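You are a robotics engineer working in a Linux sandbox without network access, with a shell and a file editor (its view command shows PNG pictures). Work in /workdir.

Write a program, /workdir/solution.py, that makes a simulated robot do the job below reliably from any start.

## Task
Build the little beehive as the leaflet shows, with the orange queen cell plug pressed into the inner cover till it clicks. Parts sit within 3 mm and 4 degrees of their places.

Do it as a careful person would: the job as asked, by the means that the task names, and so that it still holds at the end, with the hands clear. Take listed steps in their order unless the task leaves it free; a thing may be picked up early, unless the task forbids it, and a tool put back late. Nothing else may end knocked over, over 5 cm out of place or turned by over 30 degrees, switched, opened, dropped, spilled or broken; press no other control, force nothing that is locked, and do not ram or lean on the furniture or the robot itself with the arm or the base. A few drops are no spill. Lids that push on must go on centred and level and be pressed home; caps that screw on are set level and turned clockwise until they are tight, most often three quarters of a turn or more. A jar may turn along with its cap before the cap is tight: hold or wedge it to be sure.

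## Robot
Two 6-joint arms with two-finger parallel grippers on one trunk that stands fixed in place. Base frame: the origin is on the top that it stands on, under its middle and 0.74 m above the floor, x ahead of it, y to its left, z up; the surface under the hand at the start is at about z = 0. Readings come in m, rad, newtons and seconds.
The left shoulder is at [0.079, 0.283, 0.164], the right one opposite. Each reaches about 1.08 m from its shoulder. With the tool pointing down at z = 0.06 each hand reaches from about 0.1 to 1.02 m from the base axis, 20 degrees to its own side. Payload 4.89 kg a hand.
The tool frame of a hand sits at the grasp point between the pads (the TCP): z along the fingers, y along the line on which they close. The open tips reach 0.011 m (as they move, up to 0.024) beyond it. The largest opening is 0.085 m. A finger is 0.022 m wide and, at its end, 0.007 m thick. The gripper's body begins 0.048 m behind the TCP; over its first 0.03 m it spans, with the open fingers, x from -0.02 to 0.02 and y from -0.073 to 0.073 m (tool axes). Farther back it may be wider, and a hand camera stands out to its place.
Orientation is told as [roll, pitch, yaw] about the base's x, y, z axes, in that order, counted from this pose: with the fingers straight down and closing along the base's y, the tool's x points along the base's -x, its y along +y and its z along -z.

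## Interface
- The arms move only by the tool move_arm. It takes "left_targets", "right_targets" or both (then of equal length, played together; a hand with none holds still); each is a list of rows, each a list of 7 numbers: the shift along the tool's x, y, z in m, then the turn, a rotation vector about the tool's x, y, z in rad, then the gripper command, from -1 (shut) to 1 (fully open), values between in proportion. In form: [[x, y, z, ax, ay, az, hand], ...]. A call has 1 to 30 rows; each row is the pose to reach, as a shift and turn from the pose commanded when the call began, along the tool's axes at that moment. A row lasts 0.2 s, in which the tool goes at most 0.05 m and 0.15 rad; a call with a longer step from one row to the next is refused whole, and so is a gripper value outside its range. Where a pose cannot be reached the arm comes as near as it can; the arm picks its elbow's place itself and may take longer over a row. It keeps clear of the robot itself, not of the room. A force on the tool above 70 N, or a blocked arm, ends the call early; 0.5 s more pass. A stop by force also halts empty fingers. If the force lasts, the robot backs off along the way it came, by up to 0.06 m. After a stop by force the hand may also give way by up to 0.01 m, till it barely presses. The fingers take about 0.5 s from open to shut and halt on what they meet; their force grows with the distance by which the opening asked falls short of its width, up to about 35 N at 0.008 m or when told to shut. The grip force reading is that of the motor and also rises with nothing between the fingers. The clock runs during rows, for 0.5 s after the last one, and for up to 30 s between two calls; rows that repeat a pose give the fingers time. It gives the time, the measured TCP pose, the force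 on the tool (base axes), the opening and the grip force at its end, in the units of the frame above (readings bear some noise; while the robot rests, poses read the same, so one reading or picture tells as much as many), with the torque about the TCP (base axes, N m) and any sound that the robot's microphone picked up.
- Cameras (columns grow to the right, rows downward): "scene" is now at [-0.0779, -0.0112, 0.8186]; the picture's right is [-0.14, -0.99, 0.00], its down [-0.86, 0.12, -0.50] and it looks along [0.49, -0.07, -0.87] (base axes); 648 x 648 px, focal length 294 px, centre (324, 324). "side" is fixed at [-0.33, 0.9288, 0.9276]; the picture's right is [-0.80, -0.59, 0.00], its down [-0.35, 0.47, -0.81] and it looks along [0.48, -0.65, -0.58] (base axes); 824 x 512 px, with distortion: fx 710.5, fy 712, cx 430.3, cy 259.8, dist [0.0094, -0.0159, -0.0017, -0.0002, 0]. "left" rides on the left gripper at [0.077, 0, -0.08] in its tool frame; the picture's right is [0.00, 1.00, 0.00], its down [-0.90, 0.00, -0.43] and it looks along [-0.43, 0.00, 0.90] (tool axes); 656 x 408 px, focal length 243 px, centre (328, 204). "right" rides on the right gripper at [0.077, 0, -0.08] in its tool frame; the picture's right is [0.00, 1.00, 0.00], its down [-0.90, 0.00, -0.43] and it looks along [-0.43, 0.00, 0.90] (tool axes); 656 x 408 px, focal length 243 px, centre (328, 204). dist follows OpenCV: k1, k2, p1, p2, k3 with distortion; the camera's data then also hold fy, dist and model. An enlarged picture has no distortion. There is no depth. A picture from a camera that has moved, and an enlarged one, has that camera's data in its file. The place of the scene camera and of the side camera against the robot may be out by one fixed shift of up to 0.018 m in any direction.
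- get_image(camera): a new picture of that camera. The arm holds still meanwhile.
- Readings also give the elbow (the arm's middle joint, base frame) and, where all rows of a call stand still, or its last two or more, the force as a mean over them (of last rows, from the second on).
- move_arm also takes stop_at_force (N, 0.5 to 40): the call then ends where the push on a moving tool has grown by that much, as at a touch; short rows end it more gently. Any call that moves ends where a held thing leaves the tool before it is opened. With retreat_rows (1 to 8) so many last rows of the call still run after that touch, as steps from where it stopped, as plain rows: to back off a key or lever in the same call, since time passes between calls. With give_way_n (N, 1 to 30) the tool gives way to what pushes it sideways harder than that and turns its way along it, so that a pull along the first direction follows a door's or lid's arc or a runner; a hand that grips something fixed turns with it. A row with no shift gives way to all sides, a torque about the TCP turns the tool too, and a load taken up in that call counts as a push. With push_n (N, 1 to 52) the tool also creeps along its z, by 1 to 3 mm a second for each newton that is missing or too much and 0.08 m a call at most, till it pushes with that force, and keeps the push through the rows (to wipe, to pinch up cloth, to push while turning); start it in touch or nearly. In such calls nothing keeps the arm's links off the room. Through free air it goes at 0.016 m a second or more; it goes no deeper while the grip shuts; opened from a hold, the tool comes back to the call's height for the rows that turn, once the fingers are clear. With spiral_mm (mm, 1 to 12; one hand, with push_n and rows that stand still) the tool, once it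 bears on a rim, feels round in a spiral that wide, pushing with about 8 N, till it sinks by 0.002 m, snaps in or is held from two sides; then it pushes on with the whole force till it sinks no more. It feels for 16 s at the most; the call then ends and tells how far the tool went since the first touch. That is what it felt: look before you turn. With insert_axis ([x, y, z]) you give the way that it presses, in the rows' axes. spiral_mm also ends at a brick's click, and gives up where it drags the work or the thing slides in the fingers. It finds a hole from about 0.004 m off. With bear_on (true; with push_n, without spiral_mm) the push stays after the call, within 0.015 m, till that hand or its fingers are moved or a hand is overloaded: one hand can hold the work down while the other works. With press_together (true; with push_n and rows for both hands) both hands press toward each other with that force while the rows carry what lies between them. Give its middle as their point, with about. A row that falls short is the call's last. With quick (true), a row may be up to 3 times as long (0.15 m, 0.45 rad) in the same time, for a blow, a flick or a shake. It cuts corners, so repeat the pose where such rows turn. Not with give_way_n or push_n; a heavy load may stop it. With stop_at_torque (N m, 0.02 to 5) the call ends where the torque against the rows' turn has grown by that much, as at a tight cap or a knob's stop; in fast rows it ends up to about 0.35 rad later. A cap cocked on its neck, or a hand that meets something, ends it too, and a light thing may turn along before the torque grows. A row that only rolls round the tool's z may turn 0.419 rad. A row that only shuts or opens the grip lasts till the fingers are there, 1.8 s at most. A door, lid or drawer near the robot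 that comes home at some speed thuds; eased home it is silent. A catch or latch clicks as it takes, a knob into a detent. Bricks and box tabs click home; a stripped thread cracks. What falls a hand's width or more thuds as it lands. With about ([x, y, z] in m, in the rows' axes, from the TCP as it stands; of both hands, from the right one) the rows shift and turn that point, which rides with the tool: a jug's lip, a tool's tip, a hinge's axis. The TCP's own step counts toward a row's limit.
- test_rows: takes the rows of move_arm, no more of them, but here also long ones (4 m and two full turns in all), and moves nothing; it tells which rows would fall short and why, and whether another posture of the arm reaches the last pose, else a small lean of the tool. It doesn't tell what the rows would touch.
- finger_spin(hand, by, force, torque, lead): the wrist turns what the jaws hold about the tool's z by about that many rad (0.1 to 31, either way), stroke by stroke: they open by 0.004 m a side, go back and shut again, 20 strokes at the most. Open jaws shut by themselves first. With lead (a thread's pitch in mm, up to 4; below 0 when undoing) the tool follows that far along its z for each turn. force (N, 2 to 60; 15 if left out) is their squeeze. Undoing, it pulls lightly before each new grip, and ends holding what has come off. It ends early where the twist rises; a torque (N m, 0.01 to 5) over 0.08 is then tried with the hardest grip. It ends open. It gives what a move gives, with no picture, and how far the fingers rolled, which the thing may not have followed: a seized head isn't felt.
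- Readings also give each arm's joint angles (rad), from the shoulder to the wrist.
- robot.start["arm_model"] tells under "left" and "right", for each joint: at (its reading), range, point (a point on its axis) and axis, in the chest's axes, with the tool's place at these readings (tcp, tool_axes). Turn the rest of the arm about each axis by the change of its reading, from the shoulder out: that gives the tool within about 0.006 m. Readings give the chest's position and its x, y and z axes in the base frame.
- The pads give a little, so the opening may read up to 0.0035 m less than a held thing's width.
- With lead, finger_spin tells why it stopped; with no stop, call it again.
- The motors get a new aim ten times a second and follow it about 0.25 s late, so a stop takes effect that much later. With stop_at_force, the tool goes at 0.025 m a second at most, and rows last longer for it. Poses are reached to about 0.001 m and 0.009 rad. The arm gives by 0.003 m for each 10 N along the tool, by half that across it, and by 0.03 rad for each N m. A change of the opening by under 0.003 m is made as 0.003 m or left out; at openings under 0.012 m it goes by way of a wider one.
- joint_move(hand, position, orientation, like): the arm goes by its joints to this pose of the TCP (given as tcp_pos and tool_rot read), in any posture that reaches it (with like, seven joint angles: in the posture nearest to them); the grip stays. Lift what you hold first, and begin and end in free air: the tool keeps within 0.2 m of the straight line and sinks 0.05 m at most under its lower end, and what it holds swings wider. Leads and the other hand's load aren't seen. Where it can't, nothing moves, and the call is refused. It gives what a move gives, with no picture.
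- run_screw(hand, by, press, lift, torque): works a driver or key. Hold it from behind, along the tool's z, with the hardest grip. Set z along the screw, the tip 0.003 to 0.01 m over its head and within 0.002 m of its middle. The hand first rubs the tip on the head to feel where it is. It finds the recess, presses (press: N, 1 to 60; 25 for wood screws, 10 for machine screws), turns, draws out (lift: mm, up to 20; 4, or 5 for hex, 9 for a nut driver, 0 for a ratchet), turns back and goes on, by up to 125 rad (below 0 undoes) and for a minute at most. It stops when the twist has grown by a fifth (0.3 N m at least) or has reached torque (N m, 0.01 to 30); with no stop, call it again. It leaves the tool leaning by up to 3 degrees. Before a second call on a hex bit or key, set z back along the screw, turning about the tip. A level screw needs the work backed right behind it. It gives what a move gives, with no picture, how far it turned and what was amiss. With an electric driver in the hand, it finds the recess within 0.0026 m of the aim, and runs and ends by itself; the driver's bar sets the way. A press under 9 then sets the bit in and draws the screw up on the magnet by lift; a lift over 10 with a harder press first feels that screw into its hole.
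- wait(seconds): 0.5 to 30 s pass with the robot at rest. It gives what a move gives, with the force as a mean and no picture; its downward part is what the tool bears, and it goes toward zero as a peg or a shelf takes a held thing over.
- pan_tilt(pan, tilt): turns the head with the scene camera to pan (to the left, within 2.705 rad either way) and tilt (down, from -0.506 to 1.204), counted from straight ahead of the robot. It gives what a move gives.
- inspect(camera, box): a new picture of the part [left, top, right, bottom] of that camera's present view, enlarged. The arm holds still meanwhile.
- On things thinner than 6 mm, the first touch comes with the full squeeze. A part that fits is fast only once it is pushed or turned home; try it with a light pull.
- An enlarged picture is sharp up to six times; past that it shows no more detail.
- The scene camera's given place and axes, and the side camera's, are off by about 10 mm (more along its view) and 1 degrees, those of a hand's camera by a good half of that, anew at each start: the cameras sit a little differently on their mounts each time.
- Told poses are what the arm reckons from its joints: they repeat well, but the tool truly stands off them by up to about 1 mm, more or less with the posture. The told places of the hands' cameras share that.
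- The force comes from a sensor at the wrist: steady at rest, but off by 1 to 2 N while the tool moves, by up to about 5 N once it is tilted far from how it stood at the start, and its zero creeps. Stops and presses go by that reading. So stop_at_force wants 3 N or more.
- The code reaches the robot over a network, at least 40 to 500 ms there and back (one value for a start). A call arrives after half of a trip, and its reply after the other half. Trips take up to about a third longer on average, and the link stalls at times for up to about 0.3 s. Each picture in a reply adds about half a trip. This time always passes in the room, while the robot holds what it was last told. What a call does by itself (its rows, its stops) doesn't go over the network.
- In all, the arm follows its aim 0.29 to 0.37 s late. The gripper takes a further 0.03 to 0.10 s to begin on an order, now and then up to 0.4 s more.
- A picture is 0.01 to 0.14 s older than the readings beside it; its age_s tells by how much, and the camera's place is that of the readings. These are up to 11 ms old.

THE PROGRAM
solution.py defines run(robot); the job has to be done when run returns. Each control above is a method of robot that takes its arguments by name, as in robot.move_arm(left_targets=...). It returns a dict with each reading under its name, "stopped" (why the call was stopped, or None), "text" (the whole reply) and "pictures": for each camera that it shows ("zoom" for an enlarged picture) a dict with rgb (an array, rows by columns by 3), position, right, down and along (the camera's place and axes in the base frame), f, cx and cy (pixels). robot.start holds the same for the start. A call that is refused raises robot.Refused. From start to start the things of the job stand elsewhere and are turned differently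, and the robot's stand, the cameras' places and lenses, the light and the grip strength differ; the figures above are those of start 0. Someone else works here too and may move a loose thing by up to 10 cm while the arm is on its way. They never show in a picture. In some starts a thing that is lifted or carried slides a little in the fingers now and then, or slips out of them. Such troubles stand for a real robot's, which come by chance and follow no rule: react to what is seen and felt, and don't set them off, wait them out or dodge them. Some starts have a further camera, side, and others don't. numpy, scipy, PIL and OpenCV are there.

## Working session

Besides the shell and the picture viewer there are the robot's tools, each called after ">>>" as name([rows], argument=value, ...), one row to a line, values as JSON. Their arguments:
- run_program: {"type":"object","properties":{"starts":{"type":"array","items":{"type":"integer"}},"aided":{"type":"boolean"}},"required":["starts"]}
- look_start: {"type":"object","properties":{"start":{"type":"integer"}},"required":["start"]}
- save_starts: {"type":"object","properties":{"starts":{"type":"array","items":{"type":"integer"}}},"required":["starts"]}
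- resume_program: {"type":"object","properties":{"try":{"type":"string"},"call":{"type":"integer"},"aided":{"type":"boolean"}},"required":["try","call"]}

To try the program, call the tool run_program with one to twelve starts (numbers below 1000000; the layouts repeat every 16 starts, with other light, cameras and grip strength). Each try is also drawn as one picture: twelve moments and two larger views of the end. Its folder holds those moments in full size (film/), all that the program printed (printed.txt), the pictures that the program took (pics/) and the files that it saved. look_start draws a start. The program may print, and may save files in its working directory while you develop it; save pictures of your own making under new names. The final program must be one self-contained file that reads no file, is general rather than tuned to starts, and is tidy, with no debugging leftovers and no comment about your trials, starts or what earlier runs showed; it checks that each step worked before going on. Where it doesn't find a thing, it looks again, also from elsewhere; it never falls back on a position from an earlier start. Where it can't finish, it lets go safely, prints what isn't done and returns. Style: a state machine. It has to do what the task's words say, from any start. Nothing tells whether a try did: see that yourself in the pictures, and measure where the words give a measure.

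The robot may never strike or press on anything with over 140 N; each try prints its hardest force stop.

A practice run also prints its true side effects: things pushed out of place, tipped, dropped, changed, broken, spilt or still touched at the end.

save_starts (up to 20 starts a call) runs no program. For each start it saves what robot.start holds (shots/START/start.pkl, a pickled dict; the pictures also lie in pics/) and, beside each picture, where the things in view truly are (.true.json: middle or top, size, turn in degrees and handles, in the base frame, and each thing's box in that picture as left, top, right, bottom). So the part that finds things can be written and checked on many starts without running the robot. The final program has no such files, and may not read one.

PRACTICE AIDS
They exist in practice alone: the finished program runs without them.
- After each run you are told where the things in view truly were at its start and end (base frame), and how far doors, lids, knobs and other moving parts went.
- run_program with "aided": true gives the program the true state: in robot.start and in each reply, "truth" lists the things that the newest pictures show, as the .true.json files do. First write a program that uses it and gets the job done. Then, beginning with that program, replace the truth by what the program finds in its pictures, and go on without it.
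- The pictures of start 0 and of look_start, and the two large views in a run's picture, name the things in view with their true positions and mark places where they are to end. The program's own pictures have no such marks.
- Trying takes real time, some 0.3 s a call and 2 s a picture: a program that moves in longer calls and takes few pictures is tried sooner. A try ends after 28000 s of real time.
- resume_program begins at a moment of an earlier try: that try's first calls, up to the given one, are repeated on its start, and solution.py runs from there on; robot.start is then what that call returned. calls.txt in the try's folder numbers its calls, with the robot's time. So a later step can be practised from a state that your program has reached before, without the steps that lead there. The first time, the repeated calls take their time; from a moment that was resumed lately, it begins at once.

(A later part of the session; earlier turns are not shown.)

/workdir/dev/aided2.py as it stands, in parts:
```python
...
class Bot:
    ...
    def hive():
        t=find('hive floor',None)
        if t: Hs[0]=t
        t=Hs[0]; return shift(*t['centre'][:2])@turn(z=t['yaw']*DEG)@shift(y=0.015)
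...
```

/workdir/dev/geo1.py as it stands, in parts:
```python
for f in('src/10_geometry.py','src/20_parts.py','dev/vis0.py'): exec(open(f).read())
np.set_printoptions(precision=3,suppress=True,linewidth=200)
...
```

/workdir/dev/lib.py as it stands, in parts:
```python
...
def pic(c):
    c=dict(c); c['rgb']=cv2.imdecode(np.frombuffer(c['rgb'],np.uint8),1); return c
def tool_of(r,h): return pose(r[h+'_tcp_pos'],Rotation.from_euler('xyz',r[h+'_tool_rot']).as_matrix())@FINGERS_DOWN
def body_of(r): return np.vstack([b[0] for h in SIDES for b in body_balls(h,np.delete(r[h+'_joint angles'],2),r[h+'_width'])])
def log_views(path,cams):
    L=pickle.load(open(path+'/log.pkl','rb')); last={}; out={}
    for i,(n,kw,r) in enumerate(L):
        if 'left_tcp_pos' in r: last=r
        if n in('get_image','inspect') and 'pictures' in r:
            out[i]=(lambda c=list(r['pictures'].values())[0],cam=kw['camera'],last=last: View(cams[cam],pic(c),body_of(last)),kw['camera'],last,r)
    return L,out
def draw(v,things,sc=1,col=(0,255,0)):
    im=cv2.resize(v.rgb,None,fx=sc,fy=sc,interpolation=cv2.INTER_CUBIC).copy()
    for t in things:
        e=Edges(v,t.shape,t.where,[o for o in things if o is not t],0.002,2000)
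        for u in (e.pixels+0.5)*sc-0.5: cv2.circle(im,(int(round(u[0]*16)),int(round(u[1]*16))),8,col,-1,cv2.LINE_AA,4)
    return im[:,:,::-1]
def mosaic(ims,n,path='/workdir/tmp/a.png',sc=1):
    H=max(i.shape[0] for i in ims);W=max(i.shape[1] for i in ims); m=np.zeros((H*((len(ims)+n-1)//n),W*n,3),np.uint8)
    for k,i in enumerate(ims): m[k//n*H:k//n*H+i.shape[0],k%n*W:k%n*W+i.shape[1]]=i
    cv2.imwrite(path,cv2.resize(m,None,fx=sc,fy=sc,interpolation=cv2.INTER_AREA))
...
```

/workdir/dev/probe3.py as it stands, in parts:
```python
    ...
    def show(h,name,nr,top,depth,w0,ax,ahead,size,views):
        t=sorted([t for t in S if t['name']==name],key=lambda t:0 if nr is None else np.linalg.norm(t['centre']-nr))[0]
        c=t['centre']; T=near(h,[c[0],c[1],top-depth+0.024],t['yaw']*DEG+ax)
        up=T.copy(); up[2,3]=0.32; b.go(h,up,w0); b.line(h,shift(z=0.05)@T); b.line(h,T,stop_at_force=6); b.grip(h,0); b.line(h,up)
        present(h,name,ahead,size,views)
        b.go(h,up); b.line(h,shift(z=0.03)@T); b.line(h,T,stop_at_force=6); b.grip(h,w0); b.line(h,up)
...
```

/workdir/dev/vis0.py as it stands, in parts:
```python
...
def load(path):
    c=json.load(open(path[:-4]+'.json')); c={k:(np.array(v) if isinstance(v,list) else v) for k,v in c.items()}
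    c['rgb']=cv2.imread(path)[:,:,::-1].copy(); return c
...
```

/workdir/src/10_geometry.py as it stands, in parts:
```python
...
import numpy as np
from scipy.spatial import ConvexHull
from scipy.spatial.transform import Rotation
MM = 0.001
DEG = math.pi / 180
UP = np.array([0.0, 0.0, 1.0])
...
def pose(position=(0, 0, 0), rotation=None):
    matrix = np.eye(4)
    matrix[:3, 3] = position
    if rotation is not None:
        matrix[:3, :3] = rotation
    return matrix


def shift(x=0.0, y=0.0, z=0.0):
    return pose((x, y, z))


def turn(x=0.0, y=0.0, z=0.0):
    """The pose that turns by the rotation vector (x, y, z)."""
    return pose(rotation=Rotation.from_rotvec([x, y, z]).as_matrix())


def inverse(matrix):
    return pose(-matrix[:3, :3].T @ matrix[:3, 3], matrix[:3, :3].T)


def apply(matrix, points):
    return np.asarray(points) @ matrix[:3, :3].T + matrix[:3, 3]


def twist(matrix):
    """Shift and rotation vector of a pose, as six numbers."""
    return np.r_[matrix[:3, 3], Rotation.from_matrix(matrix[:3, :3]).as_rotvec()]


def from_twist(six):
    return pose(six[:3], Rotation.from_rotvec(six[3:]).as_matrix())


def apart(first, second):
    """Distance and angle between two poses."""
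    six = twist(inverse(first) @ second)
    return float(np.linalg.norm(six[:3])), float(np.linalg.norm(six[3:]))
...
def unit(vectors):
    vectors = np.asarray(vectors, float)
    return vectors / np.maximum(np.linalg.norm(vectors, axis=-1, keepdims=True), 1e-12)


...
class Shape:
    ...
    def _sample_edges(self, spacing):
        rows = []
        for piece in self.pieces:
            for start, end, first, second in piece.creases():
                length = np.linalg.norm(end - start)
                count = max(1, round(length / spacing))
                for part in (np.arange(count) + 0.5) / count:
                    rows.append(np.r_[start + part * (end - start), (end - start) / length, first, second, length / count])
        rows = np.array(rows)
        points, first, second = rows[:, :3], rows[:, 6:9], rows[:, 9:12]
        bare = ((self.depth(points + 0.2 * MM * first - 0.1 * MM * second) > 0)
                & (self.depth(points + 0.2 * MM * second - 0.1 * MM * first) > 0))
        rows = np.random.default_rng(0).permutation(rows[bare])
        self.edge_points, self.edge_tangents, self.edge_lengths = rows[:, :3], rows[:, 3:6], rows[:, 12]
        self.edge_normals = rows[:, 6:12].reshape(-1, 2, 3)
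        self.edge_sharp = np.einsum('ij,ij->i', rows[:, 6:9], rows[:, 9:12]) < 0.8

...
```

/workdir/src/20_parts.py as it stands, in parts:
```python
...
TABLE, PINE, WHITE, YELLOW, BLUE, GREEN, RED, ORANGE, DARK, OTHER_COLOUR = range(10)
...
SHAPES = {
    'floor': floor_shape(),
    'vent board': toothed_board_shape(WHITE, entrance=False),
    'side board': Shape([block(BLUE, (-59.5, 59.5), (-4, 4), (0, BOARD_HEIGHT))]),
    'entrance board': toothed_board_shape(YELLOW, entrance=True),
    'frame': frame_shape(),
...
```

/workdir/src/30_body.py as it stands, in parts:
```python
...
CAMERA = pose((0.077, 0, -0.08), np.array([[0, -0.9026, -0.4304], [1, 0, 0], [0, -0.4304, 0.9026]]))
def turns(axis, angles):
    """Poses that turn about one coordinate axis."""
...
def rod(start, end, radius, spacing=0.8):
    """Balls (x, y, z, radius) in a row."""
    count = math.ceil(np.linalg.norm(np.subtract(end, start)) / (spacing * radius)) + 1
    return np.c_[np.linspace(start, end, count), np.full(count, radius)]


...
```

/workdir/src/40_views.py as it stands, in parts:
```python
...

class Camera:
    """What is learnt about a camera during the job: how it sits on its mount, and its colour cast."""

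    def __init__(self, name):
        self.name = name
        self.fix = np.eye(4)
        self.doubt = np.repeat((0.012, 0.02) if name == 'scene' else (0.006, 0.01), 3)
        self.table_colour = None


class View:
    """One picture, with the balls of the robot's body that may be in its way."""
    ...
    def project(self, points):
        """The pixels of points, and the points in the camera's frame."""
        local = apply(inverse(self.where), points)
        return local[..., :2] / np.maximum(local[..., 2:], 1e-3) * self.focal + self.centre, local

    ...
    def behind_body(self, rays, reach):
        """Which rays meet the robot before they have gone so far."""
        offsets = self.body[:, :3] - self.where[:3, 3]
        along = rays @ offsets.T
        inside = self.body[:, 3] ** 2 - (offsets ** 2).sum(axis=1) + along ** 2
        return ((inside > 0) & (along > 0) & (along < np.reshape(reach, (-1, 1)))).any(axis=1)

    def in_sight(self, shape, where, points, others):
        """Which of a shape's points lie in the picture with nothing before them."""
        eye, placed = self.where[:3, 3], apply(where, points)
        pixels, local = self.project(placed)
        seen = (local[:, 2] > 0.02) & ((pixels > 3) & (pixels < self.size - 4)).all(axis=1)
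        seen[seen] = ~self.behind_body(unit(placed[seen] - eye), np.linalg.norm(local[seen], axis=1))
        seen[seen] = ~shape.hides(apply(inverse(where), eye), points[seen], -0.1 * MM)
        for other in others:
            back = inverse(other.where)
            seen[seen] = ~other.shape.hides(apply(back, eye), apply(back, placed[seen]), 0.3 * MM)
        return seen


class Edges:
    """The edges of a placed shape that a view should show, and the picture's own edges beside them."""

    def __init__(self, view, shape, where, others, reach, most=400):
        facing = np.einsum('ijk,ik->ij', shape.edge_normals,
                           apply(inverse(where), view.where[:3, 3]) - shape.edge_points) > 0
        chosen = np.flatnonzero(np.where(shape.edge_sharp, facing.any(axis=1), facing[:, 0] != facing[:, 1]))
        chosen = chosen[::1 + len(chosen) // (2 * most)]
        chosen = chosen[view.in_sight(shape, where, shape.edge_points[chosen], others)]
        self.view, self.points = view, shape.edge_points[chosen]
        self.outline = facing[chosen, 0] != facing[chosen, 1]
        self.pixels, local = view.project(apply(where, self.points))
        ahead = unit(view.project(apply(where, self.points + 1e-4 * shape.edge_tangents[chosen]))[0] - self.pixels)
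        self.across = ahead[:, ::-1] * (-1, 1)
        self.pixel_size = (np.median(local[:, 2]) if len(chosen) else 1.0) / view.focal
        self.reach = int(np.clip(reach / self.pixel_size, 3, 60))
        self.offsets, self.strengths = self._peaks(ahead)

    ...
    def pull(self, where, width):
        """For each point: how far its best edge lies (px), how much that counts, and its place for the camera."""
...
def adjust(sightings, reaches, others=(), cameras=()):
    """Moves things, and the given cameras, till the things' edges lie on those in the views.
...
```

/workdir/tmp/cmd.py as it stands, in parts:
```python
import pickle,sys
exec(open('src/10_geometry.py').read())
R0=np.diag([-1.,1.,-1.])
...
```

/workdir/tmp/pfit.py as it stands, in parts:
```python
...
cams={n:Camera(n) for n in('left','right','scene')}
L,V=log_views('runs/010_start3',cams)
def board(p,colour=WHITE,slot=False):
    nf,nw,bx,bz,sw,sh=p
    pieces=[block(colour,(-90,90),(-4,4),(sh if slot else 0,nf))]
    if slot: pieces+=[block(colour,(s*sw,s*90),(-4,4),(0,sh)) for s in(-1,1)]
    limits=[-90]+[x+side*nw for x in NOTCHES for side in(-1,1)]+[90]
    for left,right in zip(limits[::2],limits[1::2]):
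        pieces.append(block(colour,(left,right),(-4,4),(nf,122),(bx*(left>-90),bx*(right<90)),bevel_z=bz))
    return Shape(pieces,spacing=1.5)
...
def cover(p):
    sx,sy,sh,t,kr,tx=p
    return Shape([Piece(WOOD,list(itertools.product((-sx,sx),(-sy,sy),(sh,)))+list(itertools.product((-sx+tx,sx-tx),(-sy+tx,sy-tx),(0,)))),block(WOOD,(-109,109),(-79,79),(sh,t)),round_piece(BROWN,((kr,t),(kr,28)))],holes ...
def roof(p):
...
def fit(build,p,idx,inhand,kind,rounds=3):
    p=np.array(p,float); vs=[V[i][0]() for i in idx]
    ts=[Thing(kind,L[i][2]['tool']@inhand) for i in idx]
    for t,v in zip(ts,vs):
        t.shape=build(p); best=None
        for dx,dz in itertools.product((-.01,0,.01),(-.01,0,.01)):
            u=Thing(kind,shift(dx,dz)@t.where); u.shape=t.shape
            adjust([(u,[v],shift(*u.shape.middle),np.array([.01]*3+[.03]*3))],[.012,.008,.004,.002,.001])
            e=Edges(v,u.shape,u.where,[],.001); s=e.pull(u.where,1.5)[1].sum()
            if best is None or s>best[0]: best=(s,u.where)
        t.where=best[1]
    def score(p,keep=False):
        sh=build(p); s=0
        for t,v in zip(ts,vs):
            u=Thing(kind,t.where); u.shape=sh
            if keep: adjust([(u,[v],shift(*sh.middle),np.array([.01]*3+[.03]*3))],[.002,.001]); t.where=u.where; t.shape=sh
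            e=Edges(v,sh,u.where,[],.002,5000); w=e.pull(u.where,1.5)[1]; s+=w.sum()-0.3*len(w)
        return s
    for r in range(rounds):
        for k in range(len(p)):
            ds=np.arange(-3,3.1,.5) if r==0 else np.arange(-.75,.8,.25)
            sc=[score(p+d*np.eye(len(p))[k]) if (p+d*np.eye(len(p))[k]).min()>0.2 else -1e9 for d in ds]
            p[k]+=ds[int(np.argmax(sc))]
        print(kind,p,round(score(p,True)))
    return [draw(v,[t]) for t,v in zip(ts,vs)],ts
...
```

```bash
cd /workdir; python3 - <<'E'
s=open('src/10_geometry.py').read()
s=s.replace('''def from_twist(six):
    return pose(six[:3], Rotation.from_rotvec(six[3:]).as_matrix())
''','''def from_twist(six):
    """The pose for six such numbers, or a batch of poses for rows of them."""
    six = np.asarray(six, float)
    matrix = np.broadcast_to(np.eye(4), six.shape[:-1] + (4, 4)).copy()
    matrix[..., :3, :3], matrix[..., :3, 3] = Rotation.from_rotvec(six[..., 3:]).as_matrix(), six[..., :3]
    return matrix
''')
open('src/10_geometry.py','w').write(s)

s=open('src/20_parts.py').read()
s+='''# For each kind: the colour that gives it away, and the height at which it stands when upright.
MARKS = {'floor': (PINE, 0), 'vent board': (WHITE, 8), 'side board': (BLUE, 8), 'entrance board': (YELLOW, 8),
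         'frame': (PINE, 8), 'feeder': (GREEN, 0), 'cover': (PINE, 0), 'plug': (ORANGE, 0), 'roof': (RED, 0),
         'leaflet': (WHITE, 0), 'cell block': (DARK, 0)}
ALWAYS_LEVEL = ('floor', 'leaflet', 'cell block')


class Thing:
    """A thing of some kind and where it is believed to be."""

    def __init__(self, kind, where):
        self.kind, self.shape, self.where = kind, SHAPES[kind], where

    @property
    def middle(self):
        return apply(self.where, self.shape.middle)
'''
open('src/20_parts.py','w').write(s)

s=open('src/40_views.py').read()
s=s.replace('''class Camera:''','''# Colours as measured against the table's: weight, then middle and spread of brightness, warmth and greenness.
SWATCHES = (
    (TABLE, 3.0, (0.05, -0.01, 0.0), (0.2, 0.07, 0.03)),
    (TABLE, 2.0, (-0.4, 0.1, 0.01), (0.3, 0.09, 0.04)),
    (PINE, 1.0, (0.6, -0.08, 0.12), (0.14, 0.08, 0.035)),
    (PINE, 1.0, (0.35, 0.04, 0.12), (0.16, 0.07, 0.035)),
    (PINE, 0.7, (-0.15, 0.18, 0.14), (0.25, 0.1, 0.05)),
    (WHITE, 1.0, (0.5, -0.37, 0.0), (0.22, 0.08, 0.035)),
    (WHITE, 0.7, (0.1, -0.24, 0.03), (0.25, 0.09, 0.04)),
    (YELLOW, 1.0, (-0.3, 0.8, 0.7), (0.35, 0.22, 0.2)),
    (YELLOW, 1.0, (0.2, 0.42, 0.5), (0.38, 0.16, 0.14)),
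    (BLUE, 1.0, (-0.25, -1.05, -0.03), (0.4, 0.2, 0.08)),
    (GREEN, 1.0, (-0.1, -0.42, 0.75), (0.5, 0.15, 0.22)),
    (RED, 1.0, (-0.1, 0.38, -0.6), (0.45, 0.13, 0.13)),
    (ORANGE, 0.7, (-0.05, 0.8, 0.03), (0.4, 0.22, 0.16)),
    (DARK, 0.6, (-0.8, 0.1, -0.1), (0.5, 0.18, 0.1)),
    (OTHER_COLOUR, 1.0, (-0.5, -0.2, 0.0), (1.0, 0.6, 0.5)),
)
COLOUR_AXES = np.array([[1 / 3, 1 / 3, 1 / 3], [1, 0, -1], [-1, 2, -1]], np.float32)


class Camera:''')
s=s.replace('''    def in_sight(self''','''    @functools.cached_property
    def colours(self):
        """At half size: for each colour, how much a pixel speaks for it (up to 1) or against it."""
        small = cv2.resize(cv2.GaussianBlur(self.rgb, (0, 0), 0.7), None, fx=0.5, fy=0.5, interpolation=cv2.INTER_AREA)
        shades = np.log(small.astype(np.float32) + 8) @ COLOUR_AXES.T
        if self.camera.table_colour is None:
            self.camera.table_colour = self._table_colour(shades)
        shades -= self.camera.table_colour
        chances = np.zeros((OTHER_COLOUR + 1,) + shades.shape[:2], np.float32)
        for colour, weight, middle, spread in SWATCHES:
            squares = (((shades - np.float32(middle)) / np.float32(spread)) ** 2).sum(axis=2)
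            chances[colour] += np.float32(weight / np.prod(spread)) * (1 + squares / 12) ** -7.5
        chances /= chances.sum(axis=0)
        verdicts = 1.2 * chances - 0.2 - 0.6 * chances[TABLE]
        verdicts[OTHER_COLOUR] = 0
        return verdicts.astype(np.float16)

    def _table_colour(self, shades):
        spots = np.array(list(itertools.product(np.arange(0.05, 0.75, 0.015), np.arange(-0.6, 0.6, 0.015), [0])))
        pixels = (self.project(spots[self.shows(spots)])[0] / 2).astype(int)
        samples = shades[pixels[:, 1], pixels[:, 0]]
        misses = np.abs((samples - np.median(samples, axis=0)) * (0.2, 1, 2)).sum(axis=1)
        return np.median(samples[misses < np.percentile(misses, 60)], axis=0)

    @functools.cached_property
    def clear_of_body(self):
        """At half size: 1 where the robot is not in the picture, else 0."""
        columns, rows = np.meshgrid(*(np.arange(2.5, length, 6) for length in self.size))
        clear = ~self.behind_body(self.rays(np.c_[columns.ravel(), rows.ravel()]), np.inf)
        return cv2.resize(clear.reshape(rows.shape).astype(np.float32), self.colours.shape[:0:-1])

    def shows(self, points):
        """Which points lie in the picture and not behind the robot."""
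        pixels, local = self.project(points)
        seen = (local[:, 2] > 0.02) & ((pixels > 3) & (pixels < self.size - 4)).all(axis=1)
        seen[seen] = ~self.behind_body(unit(points[seen] - self.where[:3, 3]), np.linalg.norm(local[seen], axis=1))
        return seen

    def in_sight(self''')
s=s.replace('''        pixels, local = self.project(placed)
        seen = (local[:, 2] > 0.02) & ((pixels > 3) & (pixels < self.size - 4)).all(axis=1)
        seen[seen] = ~self.behind_body(unit(placed[seen] - eye), np.linalg.norm(local[seen], axis=1))
''','''        seen = self.shows(placed)
''')
s=s.replace('''        chosen = chosen[::1 + len(chosen) // (2 * most)]
        chosen = chosen[view.in_sight(shape, where, shape.edge_points[chosen], others)]
        self.view, self.points = view, shape.edge_points[chosen]
''','''        share = max(1, len(chosen) / most)
        chosen = chosen[:most][view.in_sight(shape, where, shape.edge_points[chosen[:most]], others)]
        self.view, self.points, self.lengths = view, shape.edge_points[chosen], share * shape.edge_lengths[chosen]
''').replace("reach, most=400)","reach, most=600)")
s=s.replace('''        offsets = self.body[:, :3] - self.where[:3, 3]
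        along = rays @ offsets.T
        inside = self.body[:, 3] ** 2 - (offsets ** 2).sum(axis=1) + along ** 2
        return ((inside > 0) & (along > 0) & (along < np.reshape(reach, (-1, 1)))).any(axis=1)
''','''        offsets = self.body[:, :3] - self.where[:3, 3]
        along = np.float32(rays) @ np.float32(offsets.T)
        grazing = np.sqrt(np.float32((offsets ** 2).sum(axis=1) - self.body[:, 3] ** 2))
        return ((along > grazing) & (along < np.reshape(reach, (-1, 1)))).any(axis=1)
''')
open('src/40_views.py','w').write(s)
E
cat > src/45_search.py <<'E'


# ---------------------------------------------------------------- searching pictures for things

EDGE_WORTH = 0.01
LEVEL = np.array([1, 1, 1e-3, 1e-3, 1e-3, 1])


class Clues:
    """What a view says about a shape, less what other things account for; scores many poses at once."""

    def __init__(self, view, shape, others):
        self.view, self.shape = view, shape
        self.palette, self.face_layers = np.unique(shape.face_colours, return_inverse=True)
        self.verdicts = view.colours[self.palette].astype(np.float32)
        self.free = view.clear_of_body.copy()
        for other in others:
            for piece in other.shape.pieces:
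                pixels, local = view.project(apply(other.where, piece.corners))
                if local[:, 2].min() > 0.02:
                    outline = cv2.convexHull(np.int32(pixels / 2 + 0.25))
                    cv2.fillConvexPoly(self.free, outline, 0)
                    for colour, layer in zip(self.palette, self.verdicts):
                        if colour == piece.colour or other.kind == 'leaflet':
                            cv2.fillConvexPoly(layer, outline, -0.1)
        self.verdicts *= view.clear_of_body
        self.maps = None

    def marks(self, colour):
        """The pixels that show a colour, and about how much surface they stand for."""
        layer = cv2.blur(self.verdicts[list(self.palette).index(colour)], (2, 2))
        rays = self.view.rays(2.0 * np.argwhere(layer > 0.4)[:, ::-1] + 0.5)
        eye = self.view.where[:3, 3]
        spots = eye + rays * (eye[2] - 0.05) / np.maximum(-rays[:, 2:], 1e-3)
        on_table = (np.abs(spots[:, :2] - (0.36, 0)) < (0.48, 0.85)).all(axis=1)
        return rays[on_table], (((spots[on_table] - eye) @ self.view.where[:3, 2] * 2 / self.view.focal) ** 2)

    def coarsen(self, grain, distance):
        """Prepares maps whose pixels cover the grain at that distance, with a border that says nothing."""
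        size = np.round(self.view.size * min(0.7, distance / (self.view.focal * grain))).astype(int)
        tones = cv2.resize(self.view.tones, size, interpolation=cv2.INTER_AREA)
        dx, dy = cv2.Sobel(tones, -1, 1, 0, scale=1 / 8), cv2.Sobel(tones, -1, 0, 1, scale=1 / 8)
        straight, slant = (dx * dx - dy * dy).sum(axis=2), 2 * (dx * dy).sum(axis=2)
        free = 0.4 + 0.6 * cv2.resize(self.free, size, interpolation=cv2.INTER_AREA)
        strength = free / (np.hypot(straight, slant) + 0.08 ** 2)
        layers = [cv2.resize(layer, size, interpolation=cv2.INTER_AREA) for layer in self.verdicts]
        layers += [straight * strength, slant * strength]
        self.maps = np.pad([cv2.GaussianBlur(layer, (0, 0), 0.8) for layer in layers], ((0, 0), (1, 1), (1, 1)))

    def _cells(self, local):
        rows, columns = self.maps.shape[1:]
        scale = (np.array([columns, rows]) - 2) / self.view.size
        nearness = 1 / np.maximum(local[:, 2], 0.01)
        u, v = (np.clip(local[:, k] * nearness * float(self.view.focal * scale[k])
                        + float((self.view.centre[k] + 0.5) * scale[k] + 1), 0, limit - 1).astype(np.int32)
                for k, limit in enumerate((columns, rows)))
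        return v * columns + u

    def scores(self, poses, faces=300, edges=200):
        shape, maps = self.shape, self.maps.reshape(len(self.maps), -1)
        local = np.float32(inverse(self.view.where) @ poses)
        axes, origins = local[:, :3, :3], local[:, :3, 3:]
        eyes = -(axes * origins).sum(axis=1)

        def facing(points, normals):
            return eyes @ np.float32(normals.T) - np.float32((points * normals).sum(axis=1))

        points = shape.face_points[:faces]
        verdicts = maps[self.face_layers[:faces], self._cells(axes @ np.float32(points.T) + origins)]
        total = (np.maximum(facing(points, shape.face_normals[:faces]), 0) * verdicts).mean(axis=1)
        total *= shape.face_area * len(shape.face_points) / np.linalg.norm(eyes - shape.middle, axis=1)

        points, normals = shape.edge_points[:edges], shape.edge_normals[:edges]
        first, second = facing(points, normals[:, 0]) > 0, facing(points, normals[:, 1]) > 0
        shown = (first != second) | (first & shape.edge_sharp[:edges])
        places, tangents = axes @ np.float32(points.T) + origins, axes @ np.float32(shape.edge_tangents[:edges].T)
        x = places[:, 1] * tangents[:, 2] - places[:, 2] * tangents[:, 1]
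        y = places[:, 2] * tangents[:, 0] - places[:, 0] * tangents[:, 2]
        cells = self._cells(places)
        match = (maps[-2, cells] * (x * x - y * y) + maps[-1, cells] * 2 * x * y) / (x * x + y * y + 1e-12)
        worth = min(EDGE_WORTH, shape.radius / 6) * len(shape.edge_points) / len(points)
        return total + worth * (shown * match) @ shape.edge_lengths[:edges]


def stances(kind, count, random, fallen):
    """Random poses over the origin in which a thing may stand, or lie if it has fallen."""
    shape = SHAPES[kind]
    yaws = turns(2, random.uniform(0, 2 * math.pi, count))
    if not fallen and kind != 'plug':
        return shift(z=MARKS[kind][1] * MM) @ yaws
    if kind == 'plug':
        sides = np.array([turn(x=-76 * DEG)] * 5 + [turn(x=math.pi)])
    else:
        sides = from_twist(np.c_[np.zeros((24, 3)), Rotation.create_group('O').as_rotvec()])
    leans = random.normal(size=(count, 2)) * random.choice((0.0, 0.15, 0.5), (count, 1)) * fallen
    poses = yaws @ from_twist(np.c_[np.zeros((count, 3)), leans, np.zeros(count)]) @ random.choice(sides, count)
    poses[:, 2, 3] = -(poses[:, 2, :3] @ shape.corners.T).min(axis=1)
    poses[:, 2, 3] += fallen * random.choice((0, 0, 0.01, 0.025, 0.05, 0.14), count)
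    return poses


def guesses(kind, clues, count, random, fallen):
    """Poses that put some point of the thing's telling colour on a pixel of that colour."""
    shape, colour = SHAPES[kind], MARKS[kind][0]
    found = []
    for clue in clues:
        rays, areas = clue.marks(colour)
        if len(rays):
            rays, eye = random.choice(rays, count, p=areas / areas.sum()), clue.view.where[:3, 3]
            poses = stances(kind, count, random, fallen)
            points = random.choice(shape.face_points[shape.face_colours == colour], count)
            points = np.einsum('ijk,ik->ij', poses[:, :3, :3], points) + poses[:, :3, 3]
            poses[:, :3, 3] += eye + rays * (points[:, 2:] - eye[2]) / rays[:, 2:] - points
            found.append(poses)
    return np.concatenate(found) if found else np.zeros((0, 4, 4))


def climb(clues, poses, pivot, spread, random, climbers=40, keep=3):
    """Lets the best of some poses climb to better scores; gives the best few that differ."""
    shape, count = clues[0].shape, 16
    best = None
    for grain, strides in ((1, (1, 0.7, 0.5)), (0.5, (0.4, 0.3, 0.2)), (0.25, (0.15, 0.1, 0.06))):
        for clue in clues:
            places = poses[:, :3, :3] @ shape.middle + poses[:, :3, 3]
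            distance = np.median(np.linalg.norm(places - clue.view.where[:3, 3], axis=1))
            clue.coarsen(grain * min(0.005, shape.radius / 8), distance)
        if best is None:
            best = np.concatenate([sum(clue.scores(part, 100, 60) for clue in clues)
                                   for part in np.array_split(poses, 1 + len(poses) // 2000)])
        poses = poses[np.argsort(-best)[:climbers]]
        for stride in strides:
            steps = random.normal(size=(len(poses) * count, 6)) * spread * stride * (random.random((len(poses) * count, 6)) < 0.6)
            steps[::count] = 0
            tries = np.repeat(poses, count, axis=0) @ pivot @ from_twist(steps) @ inverse(pivot)
            sunk = np.maximum(0, -0.003 - tries[:, 2, 3] - (tries[:, 2, :3] @ shape.corners.T).min(axis=1))
            scores = (sum(clue.scores(tries) for clue in clues) - sunk * shape.radius * len(clues)).reshape(-1, count)
            poses, best = tries.reshape(-1, count, 4, 4)[np.arange(len(poses)), scores.argmax(axis=1)], scores.max(axis=1)
        climbers, count = math.ceil(climbers / 2), count + 8
    chosen = []
    for candidate in poses[np.argsort(-best)]:
        if all(mismatch(shape, candidate, other) > 0.005 for other in chosen):
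            chosen.append(candidate)
    return chosen[:keep]


def mismatch(shape, first, second):
    """How far the corners of a shape's bounding box in one pose lie from the nearest ones in another."""
    gaps = apply(first, shape.box.corners)[:, None] - apply(second, shape.box.corners)
    return np.linalg.norm(gaps, axis=2).min(axis=1).max()


class Agreement:
    """How well views bear out a thing's pose: shares of its edges and of its colours, and how much of it they show."""

    def __init__(self, thing, views, others):
        shape, sums = thing.shape, np.zeros(4)
        for view in views:
            edges = Edges(view, shape, thing.where, others, 0.003)
            matched = edges.pull(thing.where, max(2, 0.002 / edges.pixel_size))[1]
            eye = apply(inverse(thing.where), view.where[:3, 3])
            facing = np.einsum('ij,ij->i', shape.face_normals, unit(eye - shape.face_points))[:2000]
            chosen = np.flatnonzero((facing > 0) & (shape.face_colours[:2000] != OTHER_COLOUR))
            chosen = chosen[view.in_sight(shape, thing.where, shape.face_points[chosen], others)]
            cells = (view.project(apply(thing.where, shape.face_points[chosen]))[0] / 2 + 0.25).astype(int)
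            areas = facing[chosen] * shape.face_area * len(shape.face_points) / len(facing)
            lengths = edges.lengths * np.where(edges.outline, 1, 0.5)
            sums += (lengths @ matched, lengths.sum(),
                     areas @ view.colours[shape.face_colours[chosen], cells[:, 1], cells[:, 0]], areas.sum())
        self.edges, self.colours = sums[0] / max(sums[1], 1e-9), sums[2] / max(sums[3], 1e-9)
        self.shown = sums[1] / (5 * shape.radius)
        self.score = sums[2] + 2 * min(EDGE_WORTH, shape.radius / 6) * (sums[0] - 0.3 * sums[1])


def best_fit(kind, poses, views, others, pivot, spread):
    """Fits each of some poses to the views' edges; gives the thing that agrees best, and its agreement."""
    fits = []
    for where in poses:
        thing = Thing(kind, where)
        adjust([(thing, views, pivot, spread)], (0.005, 0.003, 0.002), others)
        fits.append((thing, Agreement(thing, views, others)))
    if kind in ('floor', 'cover'):
        thing = Thing(kind, max(fits, key=lambda fit: fit[1].score)[0].where @ turn(z=math.pi))
        fits.append((thing, Agreement(thing, views, others)))
    return max(fits, key=lambda fit: fit[1].score)


def freedom(kind, reach):
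    """The pivot and the spreads with which a loose thing may stray by about the reach."""
    shape = SHAPES[kind]
    spread = np.repeat((reach, min(0.5, reach / shape.radius)), 3)
    return shift(*shape.middle), spread * (LEVEL if kind in ALWAYS_LEVEL else (1, 1, 0.6, 0.7, 0.7, 1))


def find(kind, views, others, random, fallen=False):
    """Searches all of the table for a thing of some kind that is not among the others."""
    clues = [Clues(view, SHAPES[kind], others) for view in views]
    clues = sorted(clues, key=lambda clue: -clue.marks(MARKS[kind][0])[1].sum())[:5]
    poses = guesses(kind, clues, (12000 if fallen else 4000) // len(clues), random, fallen)
    if not len(poses):
        return None, None
    pivot, spread = freedom(kind, min(0.02, SHAPES[kind].radius / 4))
    poses = climb(clues, poses, pivot, spread, random, climbers=100 if fallen else 40)
    return best_fit(kind, poses, [clue.view for clue in clues], others, pivot, spread)
E
cat > tmp/t1.py <<'E'
exec(open('dev/lib.py').read())
F=pickle.load(open('tmp/shotfits.pkl','rb')); rng=np.random.default_rng(0)
PAL=np.array([(90,60,40),(255,220,150),(255,255,255),(255,255,0),(0,100,255),(0,200,0),(255,0,0),(255,140,0),(200,0,200),(100,100,100)],np.uint8)
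ims=[]
for s,n in((0,'scene'),(9,'scene'),(13,'scene'),(2,'left'),(7,'right'),(11,'right')):
    d=pickle.load(open(f'shots/{s}/start.pkl','rb')); c=Camera(n); v=View(c,d['pictures'][n],body_of(d)); t=time.time()
    C=v.colours.astype(float); C[TABLE]=(C[TABLE]+.2)/.6; C[1:]=(C[1:]+.2+.6*C[TABLE])/1.2; C[9]=1-C[:9].sum(0)
    im=(np.einsum('kij,kc->ijc',C,PAL).clip(0,255)*(.4+.6*v.clear_of_body[...,None])).astype(np.uint8); print(time.time()-t,c.table_colour)
    im=cv2.resize(im,None,fx=2,fy=2,interpolation=0)
    ims.append(im[120:528,:,::-1] if n=='scene' else im[...,::-1])
mosaic(ims,3,sc=.85)
E
python3 tmp/t1.py
```

```text
0.1530170440673828 [4.56 0.5  0.07]
0.16169977188110352 [4.61 0.41 0.04]
0.11071109771728516 [4.72 0.5  0.06]
0.07576394081115723 [4.97 0.58 0.04]
0.07671618461608887 [4.82 0.59 0.09]
0.06996417045593262 [4.55 0.58 0.07]
```

View /workdir/tmp/a.png

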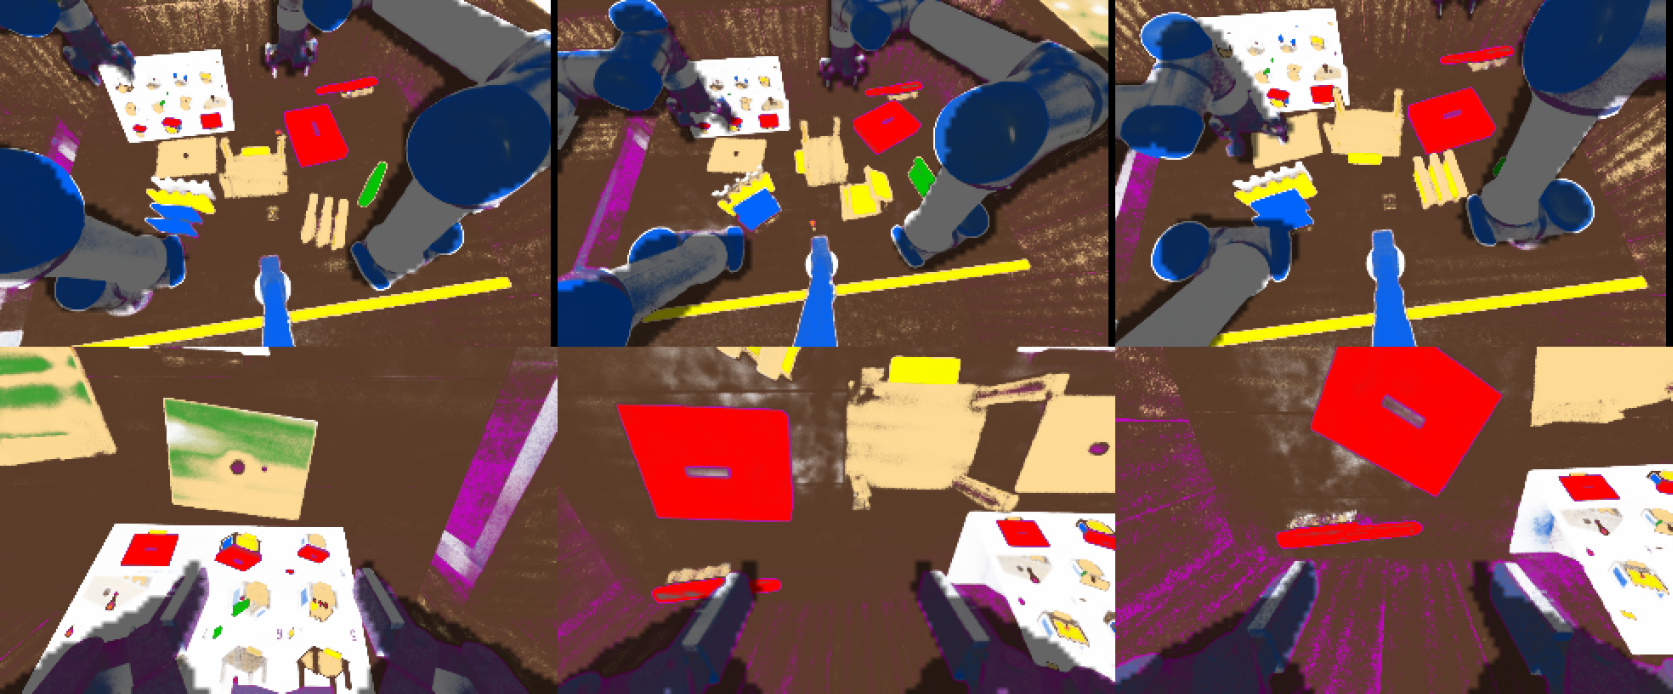

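```bash
cd /workdir; python3 - <<'E'
s=open('src/40_views.py').read()
s=s.replace("""    (PINE, 0.7, (-0.15""","""    (PINE, 0.3, (0.55, -0.24, 0.27), (0.14, 0.11, 0.09)),
    (PINE, 0.7, (-0.15""")
open('src/40_views.py','w').write(s)
s=open('src/45_search.py').read()
s=s.replace("(np.abs(spots[:, :2] - (0.36, 0)) < (0.48, 0.85))","(np.abs(spots[:, :2] - (0.4, 0)) < (0.44, 0.85))")
open('src/45_search.py','w').write(s)
s=open('src/30_body.py').read()
s=s.replace('''@functools.cache
def arm_balls''','''MAST = np.vstack([rod((0, 0, 0), (0, 0, 0.06), 0.055), rod((-0.08, 0, 0.09), (0.045, 0, 0.09), 0.034),
                  rod((-0.005, 0, 0.11), (-0.165, 0, 0.82), 0.024)])


@functools.cache
def arm_balls''')
open('src/30_body.py','w').write(s)
s=open('dev/lib.py').read()
s=s.replace("r[h+'_width'])])","r[h+'_width'])]+[MAST])")
open('dev/lib.py','w').write(s)
s=open('tmp/pfit.py').read()
a=s.index("        t.shape=build(p); best=None"); b=s.index("    def score")
s=s[:a]+'''        t.shape=build(p); pivot=shift(*t.shape.middle); sp=np.array([.02,.02,.02,.02,.02,.02])
        v.body=v.body[:0]
        P=t.where@pivot@from_twist(rng.normal(size=(4000,6))*sp)@inverse(pivot)
        t.where=climb([Clues(v,t.shape,[])],P,pivot,sp,rng)[0]
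        adjust([(t,[v],pivot,np.array([.01]*3+[.03]*3))],[.004,.002,.001])
'''+s[b:]
s=s.replace("def board(","rng=np.random.default_rng(0); View(cams['scene'],pic(L[0][2]['pictures']['scene']),body_of(L[0][2])).colours; WOOD=PINE; WAX=YELLOW; BROWN=DARK\ndef board(",1).replace(",holes=[(-38,0,t,6.5)]","")
open('tmp/pfit.py','w').write(s)
E
export OMP_NUM_THREADS=1; (python3 tmp/pfit.py a > tmp/fa.txt 2>&1 & python3 tmp/pfit.py b > tmp/fb.txt 2>&1; wait); cat tmp/fa.txt tmp/fb.txt; python3 -c "
import cv2,numpy as np
cv2.imwrite('tmp/a.png',cv2.resize(np.vstack([cv2.imread('tmp/a.png'),cv2.imread('tmp/b.png')]),None,fx=.85,fy=.85,interpolation=3))"
```

```text
vent board [101.   12.    2.5   5.5  17.    5. ] 337
vent board [101.    12.     2.5    5.75  16.25   4.25] 340
vent board [101.   12.    2.5   6.5  15.5   3.5] 351
entrance board [101.   12.    2.5   8.5  18.5  10. ] 161
entrance board [101.   12.    2.5   8.5  18.5  10. ] 161
entrance board [101.   12.    2.5   8.5  18.5  10. ] 162
frame [11.5 59.  53.   8.   7.5  0.5] 464
frame [11.5  59.   53.    8.    7.5   0.25] 529
frame [11.5  59.   53.    8.    7.5   0.25] 535
feeder [11. 58. 78. 57. 49.  6. 15.] 648
feeder [11.   58.   78.   57.   49.    5.75 15.  ] 696
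feeder [11.   58.   78.   57.   49.25  5.75 15.  ] 711
cover [86.5 61.   6.  12.  13.   1. ] 350
cover [87. 61.  6. 12. 13.  1.] 365
cover [87.75 60.5   6.   12.   13.    1.  ] 432
roof [119.  89.  40.  46.  33.   6.] 883
roof [119.    89.    40.    46.    32.75   6.  ] 882
roof [119.  89.  40.  46.  33.   6.] 883
```

View /workdir/tmp/a.png

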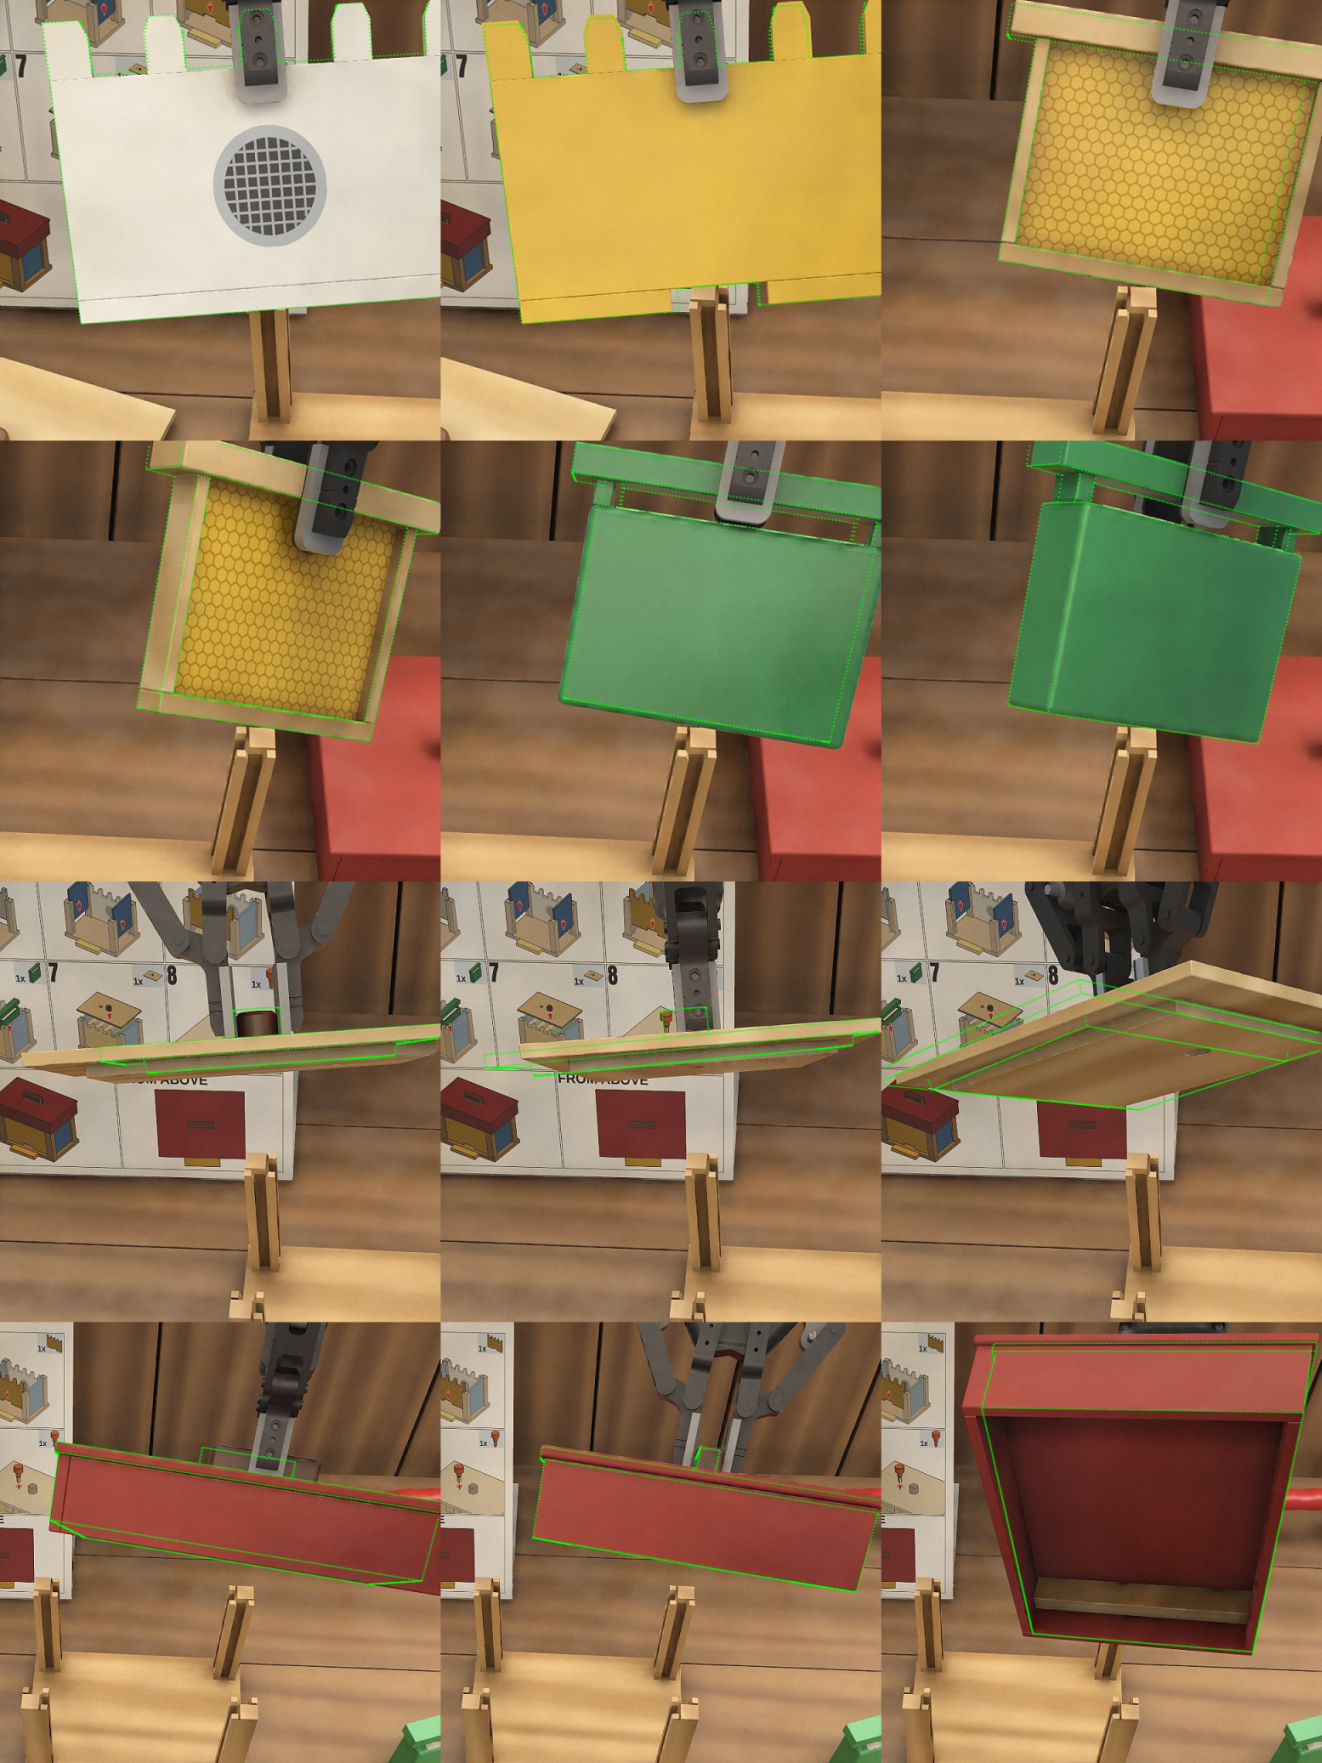

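```bash
cd /workdir; cat >> src/45_search.py <<'E'


def refind(thing, views, others, pivot, spread, random):
    """Searches round a thing's last pose, within about twice the spreads."""
    steps = random.normal(size=(1200, 6)) * spread * random.random((1200, 1)) * 1.5
    poses = thing.where @ pivot @ from_twist(steps) @ inverse(pivot)
    poses = climb([Clues(view, thing.shape, others) for view in views], poses, pivot, spread / 2, random, 12, 2)
    return best_fit(thing.kind, [thing.where] + poses, views, others, pivot, spread)


def seen_alone(thing, view, random):
    """The pose that a thing seems to have in one view of a camera that may sit a little askew."""
    along = unit(thing.shape.middle - apply(inverse(thing.where), view.where[:3, 3]))
    pivot = pose(thing.shape.middle, Rotation.align_vectors([along], [UP])[0].as_matrix())
    return refind(thing, [view], [], pivot, np.array([0.012, 0.012, 0.015, 0.02, 0.02, 0.03]), random)


def calibrate(camera, views, hive, spread, random):
    """Finds how a camera sits on its mount from its views of the hive, which may stray by the spread."""
    sightings = [(view, *seen_alone(hive, view, random)) for view in views]
    sightings = [(view, apply(inverse(view.where) @ seen.where, hive.shape.box.corners))
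                 for view, seen, agreement in sightings if agreement.edges > 0.4]

    def misses(unknowns):
        corners = apply(hive.where @ from_twist(unknowns[6:]), hive.shape.box.corners)
        gaps = [apply(view.told @ from_twist(unknowns[:6]), local) - corners for view, local in sightings]
        return np.r_[np.ravel(gaps) / 0.002, unknowns / np.r_[camera.doubt, spread] / 2]

    best = least_squares(misses, np.r_[twist(camera.fix), np.zeros(6)], loss='cauchy', x_scale=0.01).x
    views = [view for (view, _), gaps in zip(sightings, misses(best)[:-12].reshape(-1, 24)) if np.abs(gaps).mean() < 1]
    camera.fix, hive.where = from_twist(best[:6]), hive.where @ from_twist(best[6:])
    adjust([(hive, views, np.eye(4), spread)], (0.003, 0.002, 0.002), cameras=[camera])
    return len(views)
E
sed -i 's/^from scipy.spatial import ConvexHull/from scipy.optimize import least_squares\nfrom scipy.spatial import ConvexHull/' src/10_geometry.py
cat > tmp/cal.py <<'E'
exec(open('dev/lib.py').read())
cams={n:Camera(n) for n in('left','right','scene')}; rng=np.random.default_rng(0)
L,V=log_views('runs/009_start0',cams)
for n in cams: View(cams[n],pic(L[0][2]['pictures'][n]),body_of(L[0][2])).colours
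ims=[]
for h in ('left','right','scene'):
    vs=[]
    for i,(mk,cam,last,r) in V.items():
        if r.get('note')=='cal '+h:
            v=mk()
            if h!='scene': v.told=tool_of(L[i+1][2],h)@CAMERA
            vs.append(v)
    if h!='scene': t=Thing('floor',shift(0.403+.01,0.01-.008)@turn(z=86*DEG)@shift(y=0.015))
    t0=time.time()
    for v in vs:
        u,a=seen_alone(t,v,rng); print('  ',six(shift(z=-.1)@inverse(t.where)@u.where@shift(z=.1)),np.round([a.edges,a.colours,a.shown],2))
    print(time.time()-t0)
    n=calibrate(cams[h],vs,t,np.array([.03]*5+[.05])*LEVEL if h!='scene' else np.full(6,1e-5),rng)
    print(h,n,six(t.where),six(cams[h].fix),round(time.time()-t0,2))
    E=[]
    for v in vs:
        u=Thing('floor',t.where); adjust([(u,[v],np.eye(4),np.array([.01]*3+[.03]*3))],[.003,.002,.001]); E.append(six(shift(z=-.1)@inverse(t.where)@u.where@shift(z=.1)))
    print('   per-view sd',np.std(E,0),'mean',np.mean(E,0))
    v=vs[0]; im=draw(v,[t]).copy(); cb=cv2.resize(v.clear_of_body,tuple(v.size))>.5; im[cb!=np.roll(cb,1,0)]=(255,0,255); im[cb!=np.roll(cb,1,1)]=(255,0,255); ims.append(im)
pickle.dump({n:c.fix for n,c in cams.items()},open('tmp/fix9.pkl','wb'))
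mosaic(ims,3,sc=.9)
E
python3 tmp/cal.py
```

```text
   [ 9.29  9.39 -1.15 -0.04 -0.1  -0.38] [0.83 0.81 4.49]
   [ 9.72 10.96 -1.64  0.05 -0.01 -0.43] [0.84 0.8  4.49]
   [ 7.78 12.48 -1.48 -0.03  0.04 -0.47] [0.87 0.84 4.18]
   [ 6.31 12.31 -1.09 -0.08  0.06 -0.47] [0.84 0.83 4.64]
   [ 6.43 12.62 -0.41 -0.04 -0.06 -0.52] [0.85 0.77 4.07]
   [ 5.58 11.7  -2.09 -0.17 -0.03 -0.44] [0.85 0.8  4.09]
   [ 5.01  9.49 -0.67  0.04  0.02 -0.51] [0.83 0.85 4.53]
   [ 6.19  8.36 -1.37 -0.06 -0.06 -0.4 ] [0.83 0.81 4.56]
1.8254992961883545
left 8 [388.23  11.04  -0.01  -0.    -0.    85.56] [ 0.37  2.19 -0.93 -0.01  0.04  0.02] 3.52
   per-view sd [0.14 0.11 0.13 0.05 0.04 0.04] mean [ 0.02 -0.   -0.33 -0.03  0.02 -0.02]
   [-0.94  9.7   0.85 -0.24  0.32 -0.56] [0.88 0.8  4.52]
   [ 3.52  3.53  2.36 -0.35  0.16 -0.43] [0.89 0.85 4.29]
   [ 7.92  2.11  0.59 -0.32 -0.07 -0.55] [0.87 0.83 4.6 ]
   [ 8.09  2.74 -2.2  -0.33 -0.02 -0.56] [0.91 0.77 3.9 ]
   [12.77  5.1   2.6  -0.32 -0.31 -0.56] [0.86 0.77 4.16]
   [15.21  8.88  0.98 -0.13 -0.31 -0.46] [0.86 0.83 4.56]
   [15.31  8.95  0.54 -0.08 -0.3  -0.47] [0.85 0.81 4.58]
1.8321709632873535
right 7 [388.12  11.09  -0.    -0.    -0.    85.5 ] [ 0.08 -6.47  0.78  0.36 -0.04 -0.02] 3.27
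   per-view sd [0.07 0.11 0.14 0.05 0.03 0.03] mean [-0.02 -0.   -0.13 -0.04  0.03  0.01]
   [-12.93   5.46   6.35  -0.24   0.39   0.  ] [0.84 0.86 4.52]
0.2810938358306885
scene 1 [388.12  11.09  -0.    -0.    -0.    85.5 ] [-7.69 -2.38  8.03 -0.12 -0.38  0.22] 0.51
   per-view sd [0. 0. 0. 0. 0. 0.] mean [-0.04  0.13  0.21 -0.06 -0.03  0.01]
```

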